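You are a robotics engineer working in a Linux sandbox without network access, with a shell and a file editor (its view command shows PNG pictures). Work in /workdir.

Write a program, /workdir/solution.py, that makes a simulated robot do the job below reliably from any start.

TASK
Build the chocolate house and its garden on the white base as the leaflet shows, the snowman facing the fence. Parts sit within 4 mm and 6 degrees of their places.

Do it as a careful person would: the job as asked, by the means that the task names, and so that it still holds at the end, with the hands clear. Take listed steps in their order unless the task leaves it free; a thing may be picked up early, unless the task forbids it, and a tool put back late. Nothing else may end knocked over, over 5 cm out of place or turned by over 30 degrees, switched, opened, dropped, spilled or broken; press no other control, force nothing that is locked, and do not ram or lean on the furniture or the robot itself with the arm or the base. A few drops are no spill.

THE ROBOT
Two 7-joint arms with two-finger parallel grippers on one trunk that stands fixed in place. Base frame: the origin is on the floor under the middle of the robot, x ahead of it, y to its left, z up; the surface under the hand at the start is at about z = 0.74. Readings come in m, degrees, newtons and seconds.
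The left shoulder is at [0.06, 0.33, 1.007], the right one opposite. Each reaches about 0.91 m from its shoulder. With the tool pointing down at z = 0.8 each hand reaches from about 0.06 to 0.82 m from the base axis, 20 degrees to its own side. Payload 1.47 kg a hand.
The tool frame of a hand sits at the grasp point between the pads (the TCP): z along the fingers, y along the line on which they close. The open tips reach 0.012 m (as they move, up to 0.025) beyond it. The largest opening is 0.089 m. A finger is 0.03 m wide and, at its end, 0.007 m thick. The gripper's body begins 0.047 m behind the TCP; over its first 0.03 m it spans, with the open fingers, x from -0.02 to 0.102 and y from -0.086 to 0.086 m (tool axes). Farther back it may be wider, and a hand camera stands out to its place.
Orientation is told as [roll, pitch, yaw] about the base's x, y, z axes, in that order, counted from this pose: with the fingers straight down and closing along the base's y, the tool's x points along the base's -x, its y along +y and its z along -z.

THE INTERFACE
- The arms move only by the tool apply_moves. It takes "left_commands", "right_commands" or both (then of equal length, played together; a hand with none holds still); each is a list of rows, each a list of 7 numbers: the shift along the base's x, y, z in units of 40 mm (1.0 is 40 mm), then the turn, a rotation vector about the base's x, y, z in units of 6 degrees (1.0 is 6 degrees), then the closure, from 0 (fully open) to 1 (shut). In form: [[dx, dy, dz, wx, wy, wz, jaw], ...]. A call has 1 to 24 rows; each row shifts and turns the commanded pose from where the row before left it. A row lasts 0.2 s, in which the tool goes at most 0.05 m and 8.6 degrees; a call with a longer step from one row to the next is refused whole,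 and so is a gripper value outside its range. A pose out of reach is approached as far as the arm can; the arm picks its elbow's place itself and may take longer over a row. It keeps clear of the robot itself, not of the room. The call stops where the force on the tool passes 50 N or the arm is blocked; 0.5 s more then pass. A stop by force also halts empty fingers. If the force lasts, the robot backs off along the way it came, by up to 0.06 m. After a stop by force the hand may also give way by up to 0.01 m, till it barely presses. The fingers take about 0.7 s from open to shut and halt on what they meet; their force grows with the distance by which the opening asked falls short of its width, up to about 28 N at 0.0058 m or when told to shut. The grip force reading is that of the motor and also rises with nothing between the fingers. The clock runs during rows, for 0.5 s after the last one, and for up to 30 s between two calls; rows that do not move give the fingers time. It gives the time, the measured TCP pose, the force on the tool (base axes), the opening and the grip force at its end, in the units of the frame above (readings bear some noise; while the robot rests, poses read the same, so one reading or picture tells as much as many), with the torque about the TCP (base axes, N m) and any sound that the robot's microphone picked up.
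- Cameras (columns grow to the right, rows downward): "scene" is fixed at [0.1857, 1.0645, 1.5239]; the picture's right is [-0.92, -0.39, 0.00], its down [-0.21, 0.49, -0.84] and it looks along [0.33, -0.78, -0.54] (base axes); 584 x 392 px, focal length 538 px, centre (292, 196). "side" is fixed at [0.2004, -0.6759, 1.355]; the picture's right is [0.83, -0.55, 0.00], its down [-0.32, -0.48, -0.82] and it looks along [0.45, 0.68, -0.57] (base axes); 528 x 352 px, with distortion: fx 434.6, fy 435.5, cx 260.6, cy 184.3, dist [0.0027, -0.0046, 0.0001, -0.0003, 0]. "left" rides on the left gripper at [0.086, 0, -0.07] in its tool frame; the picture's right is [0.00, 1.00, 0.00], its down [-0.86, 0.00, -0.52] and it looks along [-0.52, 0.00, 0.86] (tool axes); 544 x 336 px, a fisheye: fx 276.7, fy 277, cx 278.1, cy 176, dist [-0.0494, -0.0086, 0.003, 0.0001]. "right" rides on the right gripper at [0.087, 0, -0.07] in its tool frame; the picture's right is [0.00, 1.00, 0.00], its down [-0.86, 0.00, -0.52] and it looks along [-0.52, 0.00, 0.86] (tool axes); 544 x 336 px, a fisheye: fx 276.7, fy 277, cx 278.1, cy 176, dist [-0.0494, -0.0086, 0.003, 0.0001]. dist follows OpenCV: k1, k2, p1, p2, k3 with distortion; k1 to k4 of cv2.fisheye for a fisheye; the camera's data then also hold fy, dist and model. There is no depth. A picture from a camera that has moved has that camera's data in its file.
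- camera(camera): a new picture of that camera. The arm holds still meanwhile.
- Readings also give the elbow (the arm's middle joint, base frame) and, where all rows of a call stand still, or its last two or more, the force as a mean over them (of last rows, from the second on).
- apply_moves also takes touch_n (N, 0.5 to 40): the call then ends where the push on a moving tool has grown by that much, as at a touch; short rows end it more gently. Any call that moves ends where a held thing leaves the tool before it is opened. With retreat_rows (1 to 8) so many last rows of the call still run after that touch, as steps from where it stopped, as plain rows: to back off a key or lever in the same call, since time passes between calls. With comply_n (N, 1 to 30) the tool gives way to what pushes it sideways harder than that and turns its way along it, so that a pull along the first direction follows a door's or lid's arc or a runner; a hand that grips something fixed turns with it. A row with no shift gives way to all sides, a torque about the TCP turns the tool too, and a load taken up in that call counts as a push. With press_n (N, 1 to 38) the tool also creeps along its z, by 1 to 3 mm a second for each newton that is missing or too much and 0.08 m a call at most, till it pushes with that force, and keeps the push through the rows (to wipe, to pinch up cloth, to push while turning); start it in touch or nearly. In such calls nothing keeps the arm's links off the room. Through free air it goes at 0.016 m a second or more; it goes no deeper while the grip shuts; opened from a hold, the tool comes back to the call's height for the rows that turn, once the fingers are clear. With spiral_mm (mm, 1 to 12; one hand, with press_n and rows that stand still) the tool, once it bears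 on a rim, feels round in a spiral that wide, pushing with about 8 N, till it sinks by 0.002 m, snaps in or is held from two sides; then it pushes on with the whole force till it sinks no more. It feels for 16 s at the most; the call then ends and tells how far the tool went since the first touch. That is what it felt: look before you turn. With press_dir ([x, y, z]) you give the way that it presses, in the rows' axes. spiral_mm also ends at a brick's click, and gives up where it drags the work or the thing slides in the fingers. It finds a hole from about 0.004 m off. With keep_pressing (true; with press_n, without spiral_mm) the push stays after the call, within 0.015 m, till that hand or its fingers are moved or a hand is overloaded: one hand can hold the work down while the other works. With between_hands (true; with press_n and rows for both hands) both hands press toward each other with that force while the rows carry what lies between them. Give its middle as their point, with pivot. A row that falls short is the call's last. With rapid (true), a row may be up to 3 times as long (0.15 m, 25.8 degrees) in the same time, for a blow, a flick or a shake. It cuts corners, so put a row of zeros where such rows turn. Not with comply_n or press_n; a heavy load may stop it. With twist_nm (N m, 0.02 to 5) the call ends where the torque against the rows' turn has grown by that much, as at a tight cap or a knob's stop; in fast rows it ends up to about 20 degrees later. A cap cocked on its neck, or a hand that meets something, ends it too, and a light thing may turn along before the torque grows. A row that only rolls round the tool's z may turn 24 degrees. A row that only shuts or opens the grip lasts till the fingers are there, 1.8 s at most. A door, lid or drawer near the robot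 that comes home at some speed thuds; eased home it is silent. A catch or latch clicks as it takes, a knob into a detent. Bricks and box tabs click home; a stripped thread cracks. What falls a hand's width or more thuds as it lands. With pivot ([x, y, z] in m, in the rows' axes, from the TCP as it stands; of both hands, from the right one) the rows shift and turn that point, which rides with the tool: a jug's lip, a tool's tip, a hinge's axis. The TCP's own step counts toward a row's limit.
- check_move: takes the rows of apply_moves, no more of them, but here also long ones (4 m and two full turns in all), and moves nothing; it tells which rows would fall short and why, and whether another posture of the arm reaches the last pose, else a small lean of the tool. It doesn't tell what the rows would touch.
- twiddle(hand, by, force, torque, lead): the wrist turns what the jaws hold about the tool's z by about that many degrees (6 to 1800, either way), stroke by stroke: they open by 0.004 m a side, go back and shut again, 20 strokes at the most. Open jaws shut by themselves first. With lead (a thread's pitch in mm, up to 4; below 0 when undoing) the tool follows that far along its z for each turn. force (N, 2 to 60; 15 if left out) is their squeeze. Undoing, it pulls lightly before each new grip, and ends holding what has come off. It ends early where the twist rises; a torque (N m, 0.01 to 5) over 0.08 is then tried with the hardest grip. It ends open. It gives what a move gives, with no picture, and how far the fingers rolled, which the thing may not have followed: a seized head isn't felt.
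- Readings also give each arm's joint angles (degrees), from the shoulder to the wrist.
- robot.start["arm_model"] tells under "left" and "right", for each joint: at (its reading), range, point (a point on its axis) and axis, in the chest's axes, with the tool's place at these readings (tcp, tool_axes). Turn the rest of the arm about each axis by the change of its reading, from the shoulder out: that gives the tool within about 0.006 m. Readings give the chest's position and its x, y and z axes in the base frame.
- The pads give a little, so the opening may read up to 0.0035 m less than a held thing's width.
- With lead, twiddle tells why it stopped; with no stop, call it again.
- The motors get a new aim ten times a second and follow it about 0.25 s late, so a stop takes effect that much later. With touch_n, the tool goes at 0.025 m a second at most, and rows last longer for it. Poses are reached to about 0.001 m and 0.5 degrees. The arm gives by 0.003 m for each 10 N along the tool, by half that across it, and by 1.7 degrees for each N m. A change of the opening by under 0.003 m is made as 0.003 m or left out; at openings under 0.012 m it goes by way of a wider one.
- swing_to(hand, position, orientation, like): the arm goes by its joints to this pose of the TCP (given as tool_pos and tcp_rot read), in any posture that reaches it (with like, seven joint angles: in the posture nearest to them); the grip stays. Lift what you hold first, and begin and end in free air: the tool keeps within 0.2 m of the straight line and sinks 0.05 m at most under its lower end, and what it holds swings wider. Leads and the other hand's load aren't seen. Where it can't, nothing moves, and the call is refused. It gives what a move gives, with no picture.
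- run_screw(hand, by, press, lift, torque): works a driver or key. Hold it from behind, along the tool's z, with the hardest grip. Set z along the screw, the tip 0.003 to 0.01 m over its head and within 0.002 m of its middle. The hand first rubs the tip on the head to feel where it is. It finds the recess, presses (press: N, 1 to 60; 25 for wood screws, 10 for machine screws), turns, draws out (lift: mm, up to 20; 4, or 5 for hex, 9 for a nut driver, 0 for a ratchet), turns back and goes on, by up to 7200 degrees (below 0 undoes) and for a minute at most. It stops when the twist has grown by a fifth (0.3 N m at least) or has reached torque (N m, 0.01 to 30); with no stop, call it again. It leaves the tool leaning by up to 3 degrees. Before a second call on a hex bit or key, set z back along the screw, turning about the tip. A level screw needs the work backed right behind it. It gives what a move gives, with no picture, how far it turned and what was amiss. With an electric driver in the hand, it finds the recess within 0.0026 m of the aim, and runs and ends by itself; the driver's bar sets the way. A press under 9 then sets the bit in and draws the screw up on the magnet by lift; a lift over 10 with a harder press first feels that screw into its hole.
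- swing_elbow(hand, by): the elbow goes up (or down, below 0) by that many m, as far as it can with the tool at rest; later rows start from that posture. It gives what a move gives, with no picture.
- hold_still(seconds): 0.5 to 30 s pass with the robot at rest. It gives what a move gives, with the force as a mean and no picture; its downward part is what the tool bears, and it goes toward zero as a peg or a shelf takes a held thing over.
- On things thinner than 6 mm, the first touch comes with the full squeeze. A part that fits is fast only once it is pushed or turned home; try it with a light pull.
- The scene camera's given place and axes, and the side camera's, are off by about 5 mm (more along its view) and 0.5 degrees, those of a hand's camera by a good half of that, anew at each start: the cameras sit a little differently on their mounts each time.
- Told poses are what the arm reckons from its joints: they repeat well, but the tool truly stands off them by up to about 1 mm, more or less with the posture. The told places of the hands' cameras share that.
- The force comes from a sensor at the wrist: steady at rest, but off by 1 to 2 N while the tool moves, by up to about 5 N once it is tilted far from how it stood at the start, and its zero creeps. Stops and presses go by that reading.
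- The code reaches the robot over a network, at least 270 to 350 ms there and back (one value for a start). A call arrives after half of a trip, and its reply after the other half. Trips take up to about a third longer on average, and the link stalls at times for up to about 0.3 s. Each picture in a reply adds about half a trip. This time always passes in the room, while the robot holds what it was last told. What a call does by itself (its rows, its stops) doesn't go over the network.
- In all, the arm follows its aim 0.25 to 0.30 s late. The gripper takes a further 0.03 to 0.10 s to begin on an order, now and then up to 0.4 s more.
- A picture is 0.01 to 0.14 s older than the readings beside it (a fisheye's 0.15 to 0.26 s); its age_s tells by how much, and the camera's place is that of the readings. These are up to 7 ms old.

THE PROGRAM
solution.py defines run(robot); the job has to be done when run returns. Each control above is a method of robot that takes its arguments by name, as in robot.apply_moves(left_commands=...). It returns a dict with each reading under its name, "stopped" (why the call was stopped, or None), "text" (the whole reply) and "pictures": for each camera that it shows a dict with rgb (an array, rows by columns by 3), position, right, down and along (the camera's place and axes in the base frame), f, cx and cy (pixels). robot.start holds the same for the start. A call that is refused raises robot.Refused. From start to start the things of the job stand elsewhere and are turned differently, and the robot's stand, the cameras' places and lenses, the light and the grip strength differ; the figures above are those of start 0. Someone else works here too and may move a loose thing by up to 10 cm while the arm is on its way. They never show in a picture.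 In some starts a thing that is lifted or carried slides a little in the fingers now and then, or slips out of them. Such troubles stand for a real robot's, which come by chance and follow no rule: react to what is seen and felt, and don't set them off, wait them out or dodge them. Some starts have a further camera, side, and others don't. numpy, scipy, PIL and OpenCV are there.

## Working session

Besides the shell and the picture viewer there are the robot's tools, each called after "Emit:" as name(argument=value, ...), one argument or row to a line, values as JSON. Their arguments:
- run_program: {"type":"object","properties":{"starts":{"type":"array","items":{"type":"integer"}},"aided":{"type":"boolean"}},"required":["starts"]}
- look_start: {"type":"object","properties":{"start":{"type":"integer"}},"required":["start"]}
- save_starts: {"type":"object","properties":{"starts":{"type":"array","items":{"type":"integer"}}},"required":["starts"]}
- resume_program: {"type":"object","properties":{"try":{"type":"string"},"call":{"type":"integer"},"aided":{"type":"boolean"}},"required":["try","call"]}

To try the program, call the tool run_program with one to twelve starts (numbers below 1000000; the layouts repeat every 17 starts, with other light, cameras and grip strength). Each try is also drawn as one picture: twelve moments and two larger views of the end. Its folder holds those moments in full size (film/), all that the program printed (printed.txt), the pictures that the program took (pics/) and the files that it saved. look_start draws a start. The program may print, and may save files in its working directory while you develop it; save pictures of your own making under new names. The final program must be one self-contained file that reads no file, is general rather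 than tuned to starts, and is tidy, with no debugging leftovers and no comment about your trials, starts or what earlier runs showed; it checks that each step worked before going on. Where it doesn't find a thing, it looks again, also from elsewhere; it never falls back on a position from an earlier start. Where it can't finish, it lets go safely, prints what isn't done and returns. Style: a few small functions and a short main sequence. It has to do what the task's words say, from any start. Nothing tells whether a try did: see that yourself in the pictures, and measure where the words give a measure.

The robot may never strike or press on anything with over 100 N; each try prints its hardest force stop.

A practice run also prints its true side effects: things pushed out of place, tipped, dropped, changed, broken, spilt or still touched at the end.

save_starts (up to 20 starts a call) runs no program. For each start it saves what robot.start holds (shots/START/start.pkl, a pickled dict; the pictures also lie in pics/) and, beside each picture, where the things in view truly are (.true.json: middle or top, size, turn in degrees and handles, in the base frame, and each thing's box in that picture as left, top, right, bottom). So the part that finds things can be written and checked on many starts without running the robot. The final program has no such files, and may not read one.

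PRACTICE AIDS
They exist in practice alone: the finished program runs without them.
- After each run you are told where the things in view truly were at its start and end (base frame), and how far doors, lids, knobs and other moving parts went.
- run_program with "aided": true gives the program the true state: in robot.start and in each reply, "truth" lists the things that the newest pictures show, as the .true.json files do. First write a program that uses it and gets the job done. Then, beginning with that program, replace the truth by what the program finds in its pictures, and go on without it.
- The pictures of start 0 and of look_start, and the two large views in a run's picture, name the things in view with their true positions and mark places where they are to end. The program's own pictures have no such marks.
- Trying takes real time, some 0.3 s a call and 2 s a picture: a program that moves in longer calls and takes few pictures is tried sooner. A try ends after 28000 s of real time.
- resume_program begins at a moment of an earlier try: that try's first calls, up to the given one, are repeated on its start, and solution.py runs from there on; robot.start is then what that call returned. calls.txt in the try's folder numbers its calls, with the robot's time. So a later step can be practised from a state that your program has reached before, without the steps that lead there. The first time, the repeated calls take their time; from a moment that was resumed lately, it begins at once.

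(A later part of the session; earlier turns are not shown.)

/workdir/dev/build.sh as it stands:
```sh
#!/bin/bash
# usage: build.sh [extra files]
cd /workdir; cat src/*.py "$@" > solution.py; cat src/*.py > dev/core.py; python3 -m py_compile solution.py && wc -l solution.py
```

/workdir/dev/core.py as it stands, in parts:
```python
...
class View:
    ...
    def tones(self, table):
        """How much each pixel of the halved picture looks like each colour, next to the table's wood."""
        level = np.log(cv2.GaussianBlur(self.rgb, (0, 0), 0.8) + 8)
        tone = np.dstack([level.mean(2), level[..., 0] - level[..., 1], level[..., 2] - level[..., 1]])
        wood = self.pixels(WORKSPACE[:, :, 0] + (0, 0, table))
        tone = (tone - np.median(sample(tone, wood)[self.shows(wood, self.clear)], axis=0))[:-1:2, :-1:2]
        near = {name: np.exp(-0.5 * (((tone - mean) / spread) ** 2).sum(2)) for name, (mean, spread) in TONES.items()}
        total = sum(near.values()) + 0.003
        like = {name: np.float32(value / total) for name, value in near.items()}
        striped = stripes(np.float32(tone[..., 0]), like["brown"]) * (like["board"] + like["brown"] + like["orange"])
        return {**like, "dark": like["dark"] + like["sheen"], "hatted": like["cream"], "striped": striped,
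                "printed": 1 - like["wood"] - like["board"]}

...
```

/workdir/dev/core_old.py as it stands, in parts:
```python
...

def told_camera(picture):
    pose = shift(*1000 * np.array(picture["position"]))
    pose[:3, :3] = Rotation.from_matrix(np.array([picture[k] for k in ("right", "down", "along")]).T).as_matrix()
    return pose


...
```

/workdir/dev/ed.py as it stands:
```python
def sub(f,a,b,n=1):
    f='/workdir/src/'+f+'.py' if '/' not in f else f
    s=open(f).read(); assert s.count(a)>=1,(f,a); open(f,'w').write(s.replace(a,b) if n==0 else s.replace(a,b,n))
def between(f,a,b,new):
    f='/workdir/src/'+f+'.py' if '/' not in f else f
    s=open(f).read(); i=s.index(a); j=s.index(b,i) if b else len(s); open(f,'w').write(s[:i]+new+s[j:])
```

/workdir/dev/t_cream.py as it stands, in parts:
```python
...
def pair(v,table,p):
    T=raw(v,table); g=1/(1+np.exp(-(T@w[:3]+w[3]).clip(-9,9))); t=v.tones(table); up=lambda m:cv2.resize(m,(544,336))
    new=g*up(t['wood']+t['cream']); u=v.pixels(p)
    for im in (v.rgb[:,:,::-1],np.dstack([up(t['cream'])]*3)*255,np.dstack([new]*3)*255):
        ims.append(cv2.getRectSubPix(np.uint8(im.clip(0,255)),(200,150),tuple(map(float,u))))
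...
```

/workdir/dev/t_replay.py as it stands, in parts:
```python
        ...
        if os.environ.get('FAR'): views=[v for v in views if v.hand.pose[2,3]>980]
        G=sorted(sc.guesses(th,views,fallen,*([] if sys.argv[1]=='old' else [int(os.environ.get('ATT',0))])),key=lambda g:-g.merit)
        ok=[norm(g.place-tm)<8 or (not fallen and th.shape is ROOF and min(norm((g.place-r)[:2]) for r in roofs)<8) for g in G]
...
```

View /workdir/v/m1.png

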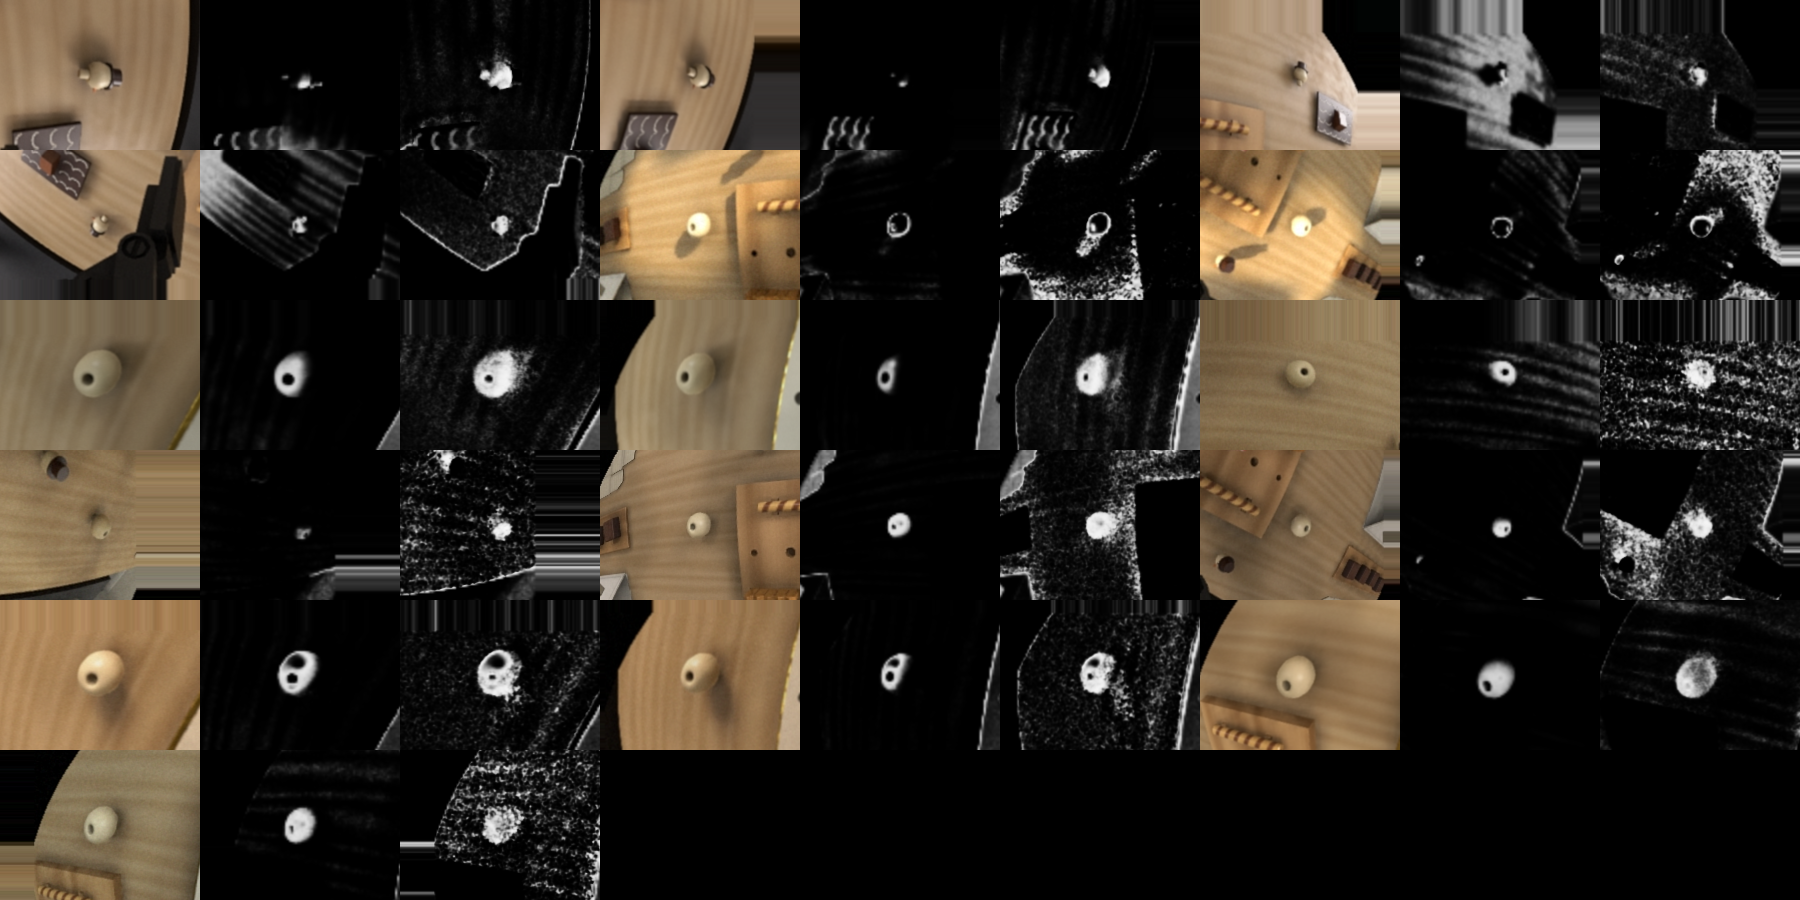

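```bash
cd /workdir; cat src/*.py > dev/core_old.py; sed -i "s/\*(\[\] if sys.argv\[1\]=='old' else \[int(os.environ.get('ATT',0))\])/int(os.environ.get('ATT',0))/" dev/t_replay.py
cat > /tmp/e.py <<'EOF'
from ed import *
sub('c_vision','''def told_camera(''','''def pale_spots(tone):
    """The spots of a picture that are less ruddy than all round them, as a cream ball is on wood."""
    paleness = cv2.GaussianBlur(np.float32(tone @ (-6, -100, -30)), (0, 0), 0.8)
    usual = cv2.medianBlur(np.uint8((10 * paleness + 128).clip(0, 255)), 41) / 10 - 12.8
    return np.float32((paleness - usual - 1.2) / 1.2).clip(0, 1)


def told_camera(''')
sub('c_vision','''        return {**like, "dark": like["dark"] + like["sheen"], "hatted": like["cream"], "striped": striped,
''','''        cream = like["cream"] + like["wood"] * pale_spots(tone)
        return {**like, "dark": like["dark"] + like["sheen"], "cream": cream, "hatted": cream, "striped": striped,
''')
sub('/workdir/dev/t_cream.py',"new=g*up(t['wood']+t['cream'])","new=up(t['wood'])*up(pale_spots(T[:-1:2,:-1:2]))")
EOF
dev/py /tmp/e.py; dev/build.sh; dev/py dev/t_cream.py >/dev/null
export OMP_NUM_THREADS=1 OPENBLAS_NUM_THREADS=1
L="031_start49 031_start50 031_start53 025_start42 025_start44 025_start47 025_start48 022_start32 022_start27 022_start28 022_start29 022_start30 022_start31 025_start41"
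( (dev/py dev/t_replay.py old explore body,head $L; dev/py dev/t_replay.py old fallen body,head 032 025_start47 025_start45 031_start54) > /tmp/old.txt 2>&1 &
(dev/py dev/t_replay.py new explore body,head $L; dev/py dev/t_replay.py new fallen body,head 032 025_start47 025_start45 031_start54) > /tmp/new.txt 2>&1; wait); paste -d'\n' /tmp/old.txt /tmp/new.txt
```

```text
1843 solution.py
022_start27 body 0.14,0.49,0.42 vs 0.12,0.49,0.55 | head 0.16,0.50,0.44 vs 0.03,0.26,0.63 11s
022_start27 body 0.46,0.48,0.65 vs - | head 0.89,0.64,0.65 vs - 10s
022_start28 body 0.26,0.53,0.46 vs - | head 0.19,0.59,0.46 vs 0.01,0.38,0.56 10s
022_start28 body 0.78,0.52,0.83 vs - | head 0.57,0.61,0.61 vs - 11s
022_start29 body 0.42,0.69,0.50 vs - | head 0.17,0.68,0.43 vs 0.13,0.41,0.70 9s
022_start29 body 0.99,0.67,0.73 vs - | head 0.16,0.64,0.45 vs 0.09,0.39,0.65 10s
022_start30 body 1.15,0.89,0.42 vs - | !!head 0.04,0.38,0.57 vs 0.10,0.44,0.64 10s
022_start30 body 7.66,0.89,0.75 vs - | !!head 0.04,0.41,0.58 vs 0.09,0.44,0.62 11s
022_start31 body 0.03,0.75,0.37 vs - | head 0.35,0.61,0.48 vs 0.06,0.46,0.61 9s
022_start31 body 3.04,0.76,0.64 vs - | head 0.71,0.59,0.63 vs - 10s
022_start32 !!body 0.05,0.68,0.38 vs 0.07,0.40,0.54 | head 1.76,0.73,0.57 vs - 9s
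022_start32 body 0.86,0.68,0.77 vs - | head 2.77,0.70,0.72 vs - 9s
025_start41 body 1.25,0.73,0.49 vs - | head 0.31,0.54,0.54 vs - 12s
025_start41 body 2.13,0.71,0.63 vs - | head 0.36,0.46,0.64 vs - 13s
025_start42 !!body - vs 0.02,0.46,0.48 | head 0.76,0.79,0.48 vs - 11s
025_start42 !!body - vs 0.03,0.35,0.52 | head 1.00,0.78,0.53 vs - 11s
025_start44 body 0.08,0.80,0.36 vs - | head 0.89,0.78,0.54 vs - 10s
025_start44 body 1.68,0.81,0.65 vs - | head 1.38,0.75,0.63 vs - 11s
025_start47 body 1.79,0.82,0.46 vs - | head 0.09,0.59,0.41 vs 0.06,0.36,0.64 11s
025_start47 body 6.55,0.80,0.75 vs - | head 0.20,0.56,0.48 vs - 11s
025_start48 body 0.08,0.77,0.37 vs - | head 0.74,0.73,0.50 vs - 13s
025_start48 body 4.78,0.76,0.77 vs - | head 1.47,0.74,0.67 vs - 11s
031_start49 body 0.19,0.60,0.45 vs - | head 1.46,0.67,0.55 vs - 11s
031_start49 body 0.78,0.61,0.80 vs - | head 2.08,0.67,0.62 vs - 12s
031_start50 body 1.84,0.80,0.52 vs - | head 1.78,0.79,0.60 vs - 11s
031_start50 body 4.04,0.82,0.72 vs - | head 1.90,0.68,0.69 vs - 11s
031_start53 body 1.80,0.74,0.57 vs - | head 2.50,0.70,0.57 vs - 11s
031_start53 body 3.76,0.73,0.89 vs - | head 2.83,0.68,0.60 vs - 10s
025_start45 body 0.74,0.95,0.56 vs - | body 1.48,0.93,0.54 vs - 8s
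025_start45 body 1.48,0.94,0.84 vs - | body 2.84,0.89,0.82 vs - 8s
025_start47 head 1.02,0.94,0.64 vs - | head 0.51,0.89,0.68 vs - | head 1.26,0.67,0.64 vs - | head 1.05,0.73,0.65 vs - | head 1.02,0.74,0.64 vs - 17s
025_start47 head 1.75,0.96,0.86 vs - | head 0.53,0.89,0.69 vs - | head 1.37,0.67,0.67 vs - | head 1.05,0.73,0.65 vs - | head 1.03,0.74,0.64 vs - 17s
031_start54 body 1.27,0.94,0.57 vs - | body 0.32,0.99,0.31 vs 0.01,0.50,0.47 12s
031_start54 body 2.90,0.92,0.90 vs - | body 4.57,0.99,0.84 vs - 8s
032_start19 !!head - vs 0.02,0.24,0.62 | head 1.57,0.90,0.67 vs - | head 1.49,0.89,0.67 vs - 11s
032_start19 head 0.12,0.36,0.70 vs - | head 2.37,0.88,0.85 vs - | head 2.34,0.87,0.86 vs - 11s
032_start36  0s
032_start36  0s
032_start42 head 0.68,0.76,0.52 vs - 5s
032_start42 head 0.77,0.72,0.57 vs 0.10,0.34,0.58 5s
032_start53  0s
032_start53  0s
```

View /workdir/v/m1.png

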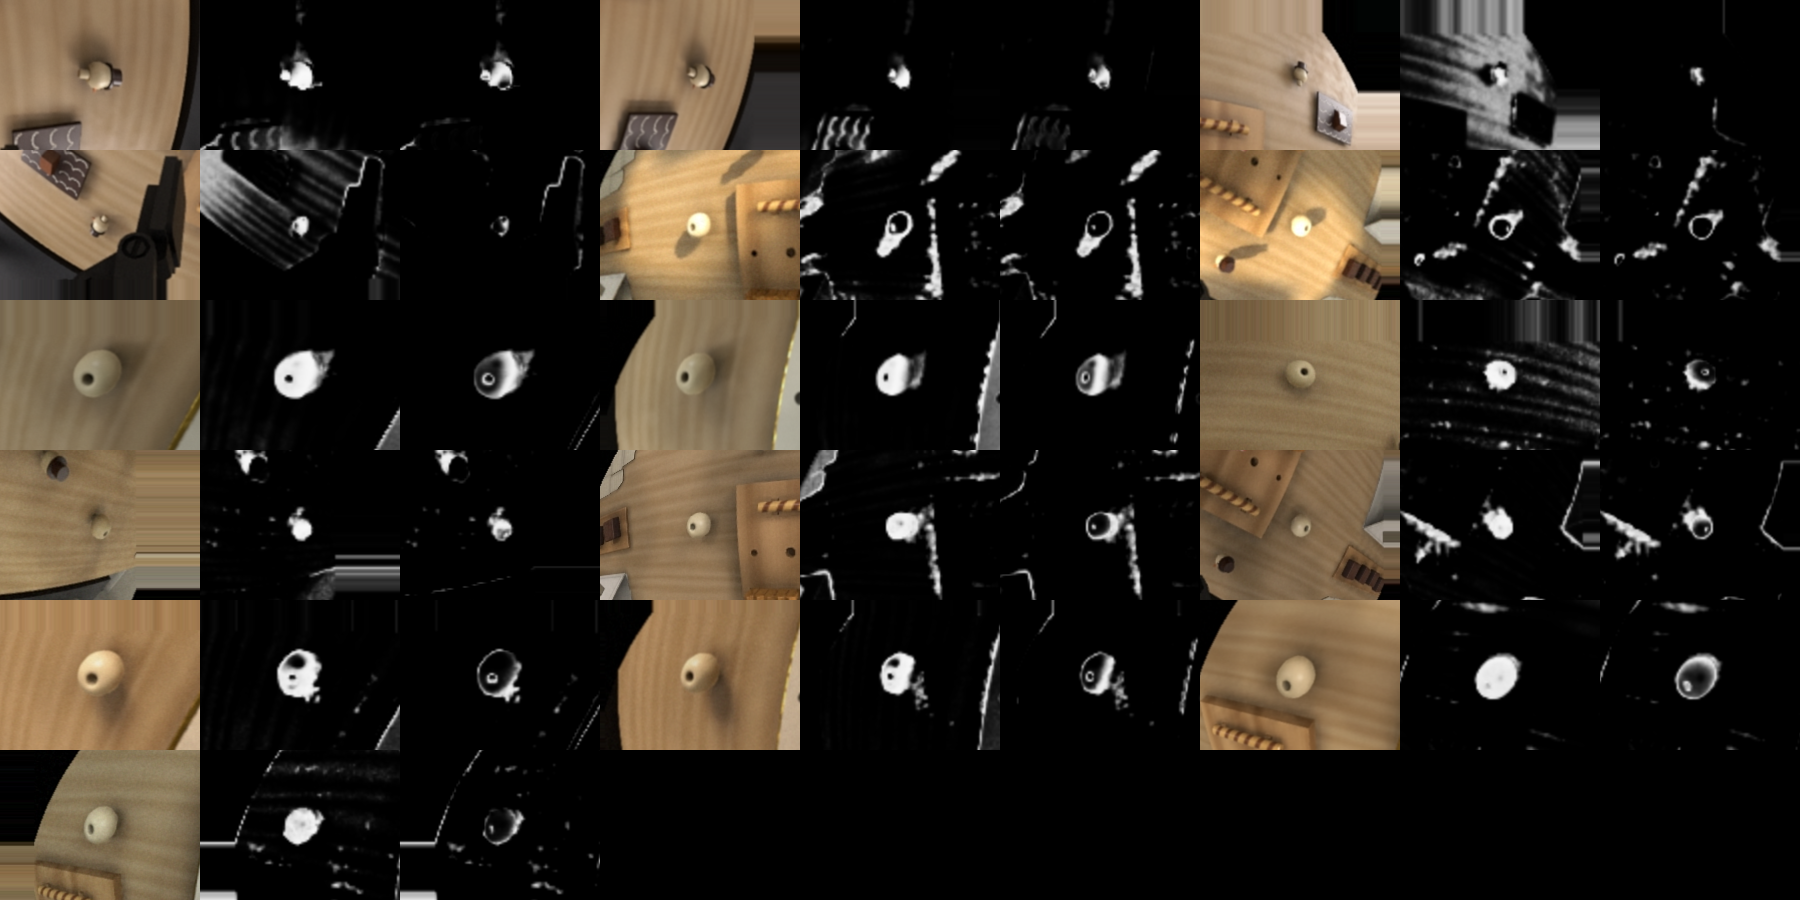

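```bash
cd /workdir; wc -l src/*.py solution.py; cat src/e_parts.py
```

```text
   262 src/a_geometry.py
    74 src/b_kit.py
   449 src/c_vision.py
   236 src/d_arm.py
   143 src/e_parts.py
   212 src/f_scene.py
   186 src/g_plan.py
   281 src/h_job.py
  1843 solution.py
  3686 total


# ---------------------------------------------------------------- the parts, their seats and how they are held

HALF_FINGER = 15.5


class Hold:
    """A way to hold a part: the fingertips' place on it, the hand's yaw and lean, and the width between the pads."""

    def __init__(self, place, yaw, lean, width, frame=np.eye(4), effort=0.0):
        self.pose = frame @ tool_pose(place, yaw, lean) @ shift(0, 0, -fingertip(width))
        self.width, self.effort = width, effort + 0.6 * abs(sine(lean))
        self.opening, self.release = (min(width + room, FULL_OPENING) for room in (14, 7))


class Kind:
    """A kind of part.

    fallen: further holds, for a part that is not upright. tilts: how such a part may be laid on the table.
    turns: the turns about its own z axis that leave it the same. face: finds which way it faces.
    soft: it must not be squeezed. depth: how deep it goes into its seat.
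    slant: how far it comes in sideways for each mm down. slide: how far it is slid home along its x axis.
    slots: where on the boards it may wait to be taken anew."""

    def __init__(self, name, shape, seats, holds, fallen=(), tilts=(turn("x", 90),), turns=(0, 180),
                 face=lambda *_: True, soft=False, depth=SOCKET, slant=0.0, slide=0.0, slots=()):
        self.name, self.shape, self.seats, self.holds, self.face = name, shape, seats, holds, face
        self.fallen = [hold for hold in fallen
                       if Thing("hand", hand_shape(hold.width + 4), hold.pose).distance(Thing(name, shape)) > 0]
        self.turns, self.slots, self.tilts = [turn("z", angle) for angle in turns], slots, tilts
        self.soft, self.depth, self.slant, self.slide = soft, depth, np.r_[0, slant, 1], slide


class Part(Thing):
    def __init__(self, kind, pose, carrier=None):
        super().__init__(kind.name, kind.shape, pose, carrier)
        self.kind, self.seat, self.origin = kind, None, None
        self.setbacks, self.misses = collections.Counter(), 0

    @property
    def holds(self):
        return self.kind.holds + ([] if self.upright else self.kind.fallen)

    def match(self, views, things, spans, slid=0.0):
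        """How well a copy of it, slid down so far, can be fitted to some views, and at which pose.

        A roof that lies face down is a plain dark oblong, like much else, so its fit counts for less."""
        shape = ICING if self.shape is ROOF and self.upright else self.shape
        copy = Thing(self.name, shape, self.pose @ shift(0, 0, -slid))
        share = fit(copy, views, [thing for thing in things if thing is not self], spans)
        return share - 0.2 * (shape is ROOF and self.pose[2, 2] < 0), copy.pose


def around(height, width, reach=15, leans=(0, 12, -12, 24, -24), **options):
    """Holds with the fingertips reaching so far beyond a point on the part's axis."""
    return [Hold((-reach * sine(lean), 0, height - reach * sine(90 + lean)), 0, lean, width, **options)
            for lean in leans]


def down_to(height, width, leans, yaws=(0,), reach=0):
    """Holds with the fingertips' lowest corners at that height."""
    return [Hold(carry(turn("z", yaw), np.array([-reach * sine(lean), 0, height + HALF_FINGER * abs(sine(lean))])),
                 yaw, lean, width) for yaw in yaws for lean in leans]


def pinches(*pairs, reach=2.5, leans=(0, 20, -20, 34, -34, 44, -44, 52, -52), plane=np.eye(4)):
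    """Holds on a part that lies on its side, between two points (x, z, x, z) of its outline in a plane.

    A leaning hand takes it with the fingertips' corners, which reach so far beyond those points."""
    holds = []
    for first, second in np.reshape(pairs, (-1, 2, 2)):
        x, z = (first + second) / 2
        frame = plane @ shift(x, 0, z) @ turn("y", -bearing(second - first)) @ turn("x", -90)
        for yaw, lean in itertools.product((90, 270), leans):
            along = np.sign(lean) * (6 * sine(90 + 2 * lean) - HALF_FINGER * sine(90 + lean))
            place = carry(turn("z", yaw), np.array([along, 0, HALF_FINGER * abs(sine(lean)) - reach]))
            holds.append(Hold(place, yaw, lean, norm(second - first), frame, 1.5))
    return holds


def either_side(*pairs):
    return [np.multiply(pair, (side, 1, side, 1)) for side in (1, -1) for pair in pairs]


def sockets(*places, yaw=0):
    return [shift(x, y, -SOCKET) @ turn("z", yaw) for x, y in places]


ANY_TURN, FAR_LEANS = range(0, 360, 15), (-34, -60)
RIDGE = shift(0, 22, 100 - SOCKET)
GABLE_SEATS, STICK_SEATS = sockets((0, 68.5), (0, -24.5)), sockets((-26, -74), (26, -74))
FENCE_SEATS = sockets((-80, -74), (80, -74))
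LONG_SLOTS = [(RACK, slot) for slot in sockets((0, 84), (0, 42))]
SHORT_SLOTS = LONG_SLOTS + [(BASE, slot) for slot in FENCE_SEATS]

# A roof that lies face down is taken by a long edge, by the ends of the rib under it, or across its width.
BY_EDGE = [hold for side in (-90, 90) for yaw in (-90, 90) for hold in
           around(34, 9, 9, (0, 30, -30), frame=MID_SLAB @ turn("y", side) @ turn("z", yaw), effort=5)]
BY_RIB = [Hold((0, 0, -3.6), yaw, 0, 79.5, turn("x", 180), 1.5) for yaw in (0, 180)]

GABLES = Kind("gable", GABLE, GABLE_SEATS, around(80, 7),
              pinches(*either_side((61.6, 63.5, 65.6, 60.5), (50, 0, 61.2, 62.9))),
              slots=LONG_SLOTS + [(BASE, slot) for slot in GABLE_SEATS])
WALLS = Kind("side wall", WALL, sockets((-46.5, 22), (46.5, 22), yaw=90), around(54, 7, leans=(0, 10, -10)),
             pinches(*[(-40.5, z, 40.5, z) for z in (38, 20)], *[(x, 0, x, 61) for x in (0, -20, 20)]),
             face=face_wall, slots=LONG_SLOTS)
DOORS = Kind("door", DOOR, sockets((0, -34.5)),
             [Hold((0, 4.3 - 15 * sine(90 + lean), 25 - 15 * sine(lean)), -90, lean, 28) for lean in (10, 15, 20)],
             pinches((-14, 36, 14, 36), (-14, 15, 14, 15), (0, 0, 0, 56), (-14, 0, 4, 55.4), (14, 0, -4, 55.4)),
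             slant=-0.2, slots=SHORT_SLOTS)
ROOFS = Kind("roof", ROOF, [RIDGE @ turn("z", yaw) @ turn("y", SLOPE) @ shift(36.3, 0, -3.7) for yaw in (0, 180)],
             down_to(12.7, 24, (0, 12, -12, 24, -24, 36, -36), (0, 180), 16),
             BY_EDGE + BY_RIB + pinches((-34, 0, 34, 0), reach=4.5, plane=MID_SLAB @ turn("x", -90)),
             tilts=(turn("y", -40), turn("y", 40), turn("x", -70), turn("x", 70), turn("y", 162)),
             turns=(0,), face=face_roof, slide=5.5)
WAFERS = Kind("wafer", WAFER, [RIDGE @ shift(0, 0, 3.2) @ turn("z", 90)],
              down_to(2.5, 12.05, (0, 7, -7, 14, -14, 28, -28)), tilts=(), face=face_wafer, soft=True)
TREES = Kind("tree", TREE, sockets((-101, 45), (101, 45)), around(64, 7),
             pinches((-19, 42, 19, 42), (-25, 18, 25, 18), (-13.5, 63, 13.5, 63), (-9, 8, 9, 8),
                     *either_side((25, 18, -19, 42), (25, 18, -13.5, 63), (9, 0, -13.5, 63))), slots=SHORT_SLOTS)
BODIES = Kind("snowman's body", BODY, [shift(97, -25, -9.5)],
              around(23, 33, 9, (0, 12, -12, 20, -20)) + around(23, 33, 9, FAR_LEANS, effort=1),
              [hold for roll in (0, 35, -35) for hold in
               around(0, 33, 7, range(-168, 169, 24), frame=shift(0, 0, 23) @ turn("x", roll), effort=1.5)],
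              tilts=(turn("x", 60),), turns=ANY_TURN, face=face_body, soft=True, depth=9.5)
HEADS = Kind("snowman's head", HEAD, [shift(97, -25, 21.3) @ turn("z", 180)],
             down_to(31, 15, (0, 12, -12, 22, -22), ANY_TURN) + down_to(31, 15, FAR_LEANS, ANY_TURN, 16),
             pinches((-12, 31, 12, 31), (-12, 22, 12, 22), reach=10.5)
             + pinches((-12, 8, 12, 8), (0, 0.5, 0, 40.5), (-3.3, -11, 3.3, -11), reach=4, leans=(0,)),
             turns=(0,), face=face_head, soft=True, depth=8)
STICKS = Kind("candy stick", STICK, STICK_SEATS, around(50, 10),
              pinches((-5, 38, 5, 38), (-5, 15, 5, 15), (-5, 52, 5, 52), (0, 0, 0, 60), reach=4),
              turns=ANY_TURN, face=face_stick, slots=[(BASE, slot) for slot in STICK_SEATS])
FENCES = Kind("fence", FENCE, FENCE_SEATS,
              around(24, 7, 8, (0, 10, -10)) + around(35, 7, 8, (0, 10, -10, 20, -20), effort=1),
              pinches((-35, 31, 35, 31), (-35, 15, 35, 15), *[(x, 0, x, 40) for x in (0, -28, 28)]), slots=SHORT_SLOTS)

STEPS = [GABLES, WALLS, DOORS, ROOFS, WAFERS, TREES, BODIES, HEADS, STICKS, FENCES]
SNOWMAN = BODIES, HEADS
ON_RACK = [(DOORS, 0, -84), (WALLS, 0, -42), (WALLS, 0, 0), (GABLES, 0, 42), (GABLES, 0, 84)]
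ON_TRAY = [(TREES, -47, 77), (TREES, 47, 77), (FENCES, -47, 33), (FENCES, 47, 33),
           (STICKS, -72, -19), (STICKS, -26, -19)]
```

```bash
cd /workdir; cat dev/x_head.py dev/hook.py dev/build.sh; ls runs | tail -30
```

```text
def experiment(R):
    sc=Scene(R); sc.explore(); dbg('leaflet',untwist(next(t for t in sc.things if t.shape is TENT).pose))
    try:
        for k in (BODIES,HEADS): build(sc,k)
        inspect(sc)
    except Trouble as e: print('FAIL',e)
    withdraw(sc)
_p=plan
def plan(*a):
    if _CLOCK[0]>900: raise Trouble('out of time')
    return _p(*a)


# ======== dev hook
import pickle as _pk, time as _time, traceback as _tb
np.set_printoptions(precision=2, suppress=True, linewidth=200)
NOTES=[]; LOG=[]; STATES={}; _views=[]; _t0=_time.time(); _CLOCK=[0]; _ROB=[None]
_SH={id(v):k for k,v in list(globals().items()) if isinstance(v,Shape)}
_KN={id(v):k for k,v in list(globals().items()) if isinstance(v,Kind)}
def _th(t): return (t.name,_SH.get(id(t.shape)),None if t.pose is None else t.pose.copy())
_logf=open('log.txt','w')
def dbg(*a): print('%.0f'%_CLOCK[0],*a,file=_logf,flush=True)
class _Rob:
    def __init__(s,r): s._r=r; s.start=r.start; s.Refused=r.Refused; s.last=r.start; s.n=0; s.npic=0
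    def __getattr__(s,n):
        f=getattr(s._r,n)
        def g(**k):
            try: r=f(**k)
            except s.Refused as e: dbg('   refused',n,str(e)[:200]); raise
            s.n+=1
            if n=='camera': s.pic=r; s.npic+=1
            elif 'time_s' in r:
                s.last=r; _CLOCK[0]=r['time_s']
                ex=[l for l in r['text'].split('\n') if l and not l.startswith(('left_','right_','chest','time_s','left joints','right joints','truth','stops so far'))]
                if ex: dbg('   call',s.n,n,{a:b for a,b in k.items() if 'commands' not in a and a!='press_dir'},' | '.join(ex).replace('the force on the tool changed by as much as was asked; the commanded pose now lies on the row\'s line, as far along as the tool got','TOUCH')[:300])
            return r
        return g
_look=Arm.look
def _look2(self,*a,**k):
    v=_look(self,*a,**k); r=self.robot.pic; p=r['pictures'][self.side]
    v.idx=len(_views); v.truth=r.get('truth'); v.call=self.robot.n
    _views.append(dict(png=cv2.imencode('.png',p['rgb'])[1],pic={k:x for k,x in p.items() if k!='rgb'},camera=v.camera.copy(),tool=v.hand.pose.copy(),width=self.width,side=self.side,truth=v.truth,call=v.call,t=_CLOCK[0]))
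    return v
Arm.look=_look2
_fit=fit
def fit(thing,views,others,spans,traced=None,**k):
    things=traced or [thing]; p0=thing.pose; before=[_th(t) for t in things]; sh=_fit(thing,views,others,spans,traced,**k)
    LOG.append(dict(before=before,after=[_th(t) for t in things],views=[v.idx for v in views],others=[_th(t) for t in others if t not in things],spans=spans,frame=p0,share=sh))
    dbg('   fit#%d'%(len(LOG)-1),thing.name,len(things),'v',[v.idx for v in views],'share %.2f'%sh,untwist(inv(p0)@thing.pose))
    return sh
_TN={'gable':'gable wall','side wall':'side wall','door':'door slab','tree':'fir tree','fence':'fence panel','roof':'roof slab','candy stick':'candy stick',"snowman's body":'snowman body','wafer':'wafer roll','base':'snow base'}
def _tr(part,truth):
    ts=[t for t in truth or [] if t['name']==_TN.get(part.name)]
    if not ts: return None
    t=min(ts,key=lambda t:norm(np.array(t['centre'])*1e3-part.middle))
    return '%s tilt %s/%.0f dyaw %.1f'%(((np.array(t['centre'])*1e3-part.middle)@part.pose[:3,:3]).round(1),t['tilt'],np.degrees(np.arccos(part.pose[2,2].clip(-1,1))),(t['yaw']-bearing(part.pose[:3,0])+90)%180-90)
def _wrap(owner,name,after,before=None):
    f=owner[name] if isinstance(owner,dict) else getattr(owner,name)
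    def g(*a,**k):
        t0=_time.process_time()
        if before: before(*a)
        try: r=f(*a,**k)
        except Trouble as e:
            if not getattr(e,'told',0): e.told=1; dbg('TROUBLE in',name,e); NOTES.append('<%d %s: %s>'%(_CLOCK[0],name,str(e).replace('is not where it was','lost')[4:]))
            raise
        if after: after(r,_time.process_time()-t0,*a)
        return r
    if isinstance(owner,dict): owner[name]=g
    else: setattr(owner,name,g)
def _state(sc):
    return dict(origins=[(None if not getattr(t,'origin',None) else (sc.things.index(t.origin[0]) if t.origin[0] else None,)+tuple(t.origin[1:])) for t in sc.things],table=sc.table,mounts=[(a.mount,a.told_mount,a.opening) for a in sc.arms],
      things=[(t.name,_KN[id(t.kind)] if isinstance(t,Part) else None,_SH[id(t.shape)],t.local if t.carrier in sc.things else t.pose,sc.things.index(t.carrier) if t.carrier in sc.things else None,t.upright,
               next((i for i,s in enumerate(t.kind.seats) if s is t.seat),None) if isinstance(t,Part) else None) for t in sc.things])
def _restore(sc,st):
    G=globals(); sc.table=st['table']; sc.things=[]
    for a,(m,t,o) in zip(sc.arms,st['mounts']): a.mount,a.told_mount,a.opening=m,t,o
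    for n,k,sh,loc,c,up,seat in st['things']:
        t=Part(G[k],loc) if k else Thing(n,G[sh],loc); t.upright=up; sc.things.append(t)
        if seat is not None: t.seat=t.kind.seats[seat]
    for t,row in zip(sc.things,st['things']): t.carrier=None if row[4] is None else sc.things[row[4]]
    sc.base=sc.things[0]
def _save(sc,label): STATES[_ROB[0].n]=(label,_state(sc))
_G=globals(); _tries=[0]
_wrap(_G,'build',lambda r,dt,sc,k:dbg('DONE',k.name),lambda sc,k:(_save(sc,k.name),dbg('BUILD',k.name,'after call',_ROB[0].n)))
_wrap(_G,'plan',lambda m,dt,sc,p,s:dbg('plan NONE') if m.arm is None else dbg('plan',p.name,m.arm.side,'cost %.2f hold %d'%(m.cost,p.holds.index(m.hold)),'final' if m.final else 'rest '+('slot' if m.carrier else 'table' if m.seat[2,2]>.99 else 'lying'),'held' if m.arm.part else '','%.1fs'%dt))
_wrap(_G,'approach',lambda r,dt,sc,m:dbg('approach',r,'truth',_tr(m.part,_views[-1]['truth'])))
_wrap(_G,'pick',None)
_wrap(_G,'drag',None,lambda sc,p:(dbg('DRAG',p.name),NOTES.append('drag')))
_wrap(_G,'way_out',lambda r,dt,*a:dbg('  way',r,dt))
_wrap(Arm,'grips',lambda r,dt,a,w:dbg('  grips',r,'%.1f mm %.1f N'%(a.width,_ROB[0].last[a.side+'_grip_force'])))
_wrap(_G,'check_hold',lambda r,dt,sc,a,v:dbg('  truth-held',_tr(a.part,v.truth),'w %.1f sq %.1f'%(a.width,_ROB[0].last[a.side+'_grip_force'])))
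_wrap(_G,'aim',lambda r,dt,sc,m,p:dbg('aimed',offset(m)))
def _low(r,dt,sc,m,f): _tries[0]+=1; dbg('lowered',r,offset(m),np.array(_ROB[0].last[m.arm.side+'_wrist_force']))
_wrap(_G,'lower',_low)
def _set(r,dt,sc,m): NOTES.append('%s%s%s%d'%('' if m.final else '*' if m.carrier else '^' if m.seat[2,2]>.99 else '_',m.part.name[-4:],m.arm.side[0].upper(),_tries[0])); dbg('set',offset(m))
_wrap(_G,'set_in',_set,lambda *a:_tries.__setitem__(0,0))
_wrap(_G,'place',lambda r,dt,sc,m:dbg('placed',offset(m),'truth',_tr(m.part,_views[-1]['truth'])))
_wrap(_G,'feel_height',lambda r,dt,*a:dbg('felt %.2f'%r))
_wrap(_G,'calibrate',lambda r,dt,a,b:dbg('calibrated',a.side,untwist(inv(a.told_mount)@a.mount),untwist(b.pose)))
_wrap(Scene,'find',lambda r,dt,sc,t,v,*a:dbg('found',t.name,untwist(t.pose),'upright' if t.upright else 'FALLEN','%.1fs'%dt,'truth',_tr(t,sum([x['truth'] or [] for x in _views[-3:]],[]))),lambda sc,t,v,*a:(dbg('find',t.name,'views',[x.idx for x in v]),LOG.append(dict(find=sc.things.index(t),state=_state(sc),views=[x.idx for x in v],share=0,after=[],before=[],others=[]))))
_wrap(Scene,'look_round',None,lambda sc,p:(dbg('look round',p),NOTES.append('o')))
_wrap(_G,'inspect',None,lambda sc:dbg('INSPECT'))
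_run=run
def run(robot):
    R=_ROB[0]=_Rob(robot)
    try: (globals().get('experiment') or _run)(R)
    except Exception: print(_tb.format_exc()[-600:])
    print(' '.join(NOTES)); print('calls',R.n,'pics',R.npic,'sim %.0f real %.0f cpu %.0f'%(_CLOCK[0],_time.time()-_t0,_time.process_time()))
    _pk.dump(dict(views=_views,fits=LOG,states=STATES),open('rec.pkl','wb'))
def _ln(r,dt,a,*goals):
    g=gap(a.pose,goals[-1])
    if (r or norm(g)>2) and _INPICK[0]: dbg('   line short',g,np.array(_ROB[0].last[a.side+'_wrist_force']),np.array(_ROB[0].last[a.side+'_torque']))
_INPICK=[0]; _wrap(Arm,'line',_ln); _wrap(_G,'pick',lambda *a:_INPICK.__setitem__(0,0),lambda *a:_INPICK.__setitem__(0,1))
#!/bin/bash
# usage: build.sh [extra files]
cd /workdir; cat src/*.py "$@" > solution.py; cat src/*.py > dev/core.py; python3 -m py_compile solution.py && wc -l solution.py
027_start47
028_start47
029_start0
029_start14
029_start2
029_start5
029_start7
029_start9
030_start11
030_start14
030_start16
030_start3
030_start7
030_start8
031_start49
031_start50
031_start51
031_start52
031_start53
031_start54
031_start55
031_start56
031_start57
031_start58
031_start59
031_start60
032_start19
032_start36
032_start42
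032_start53
```

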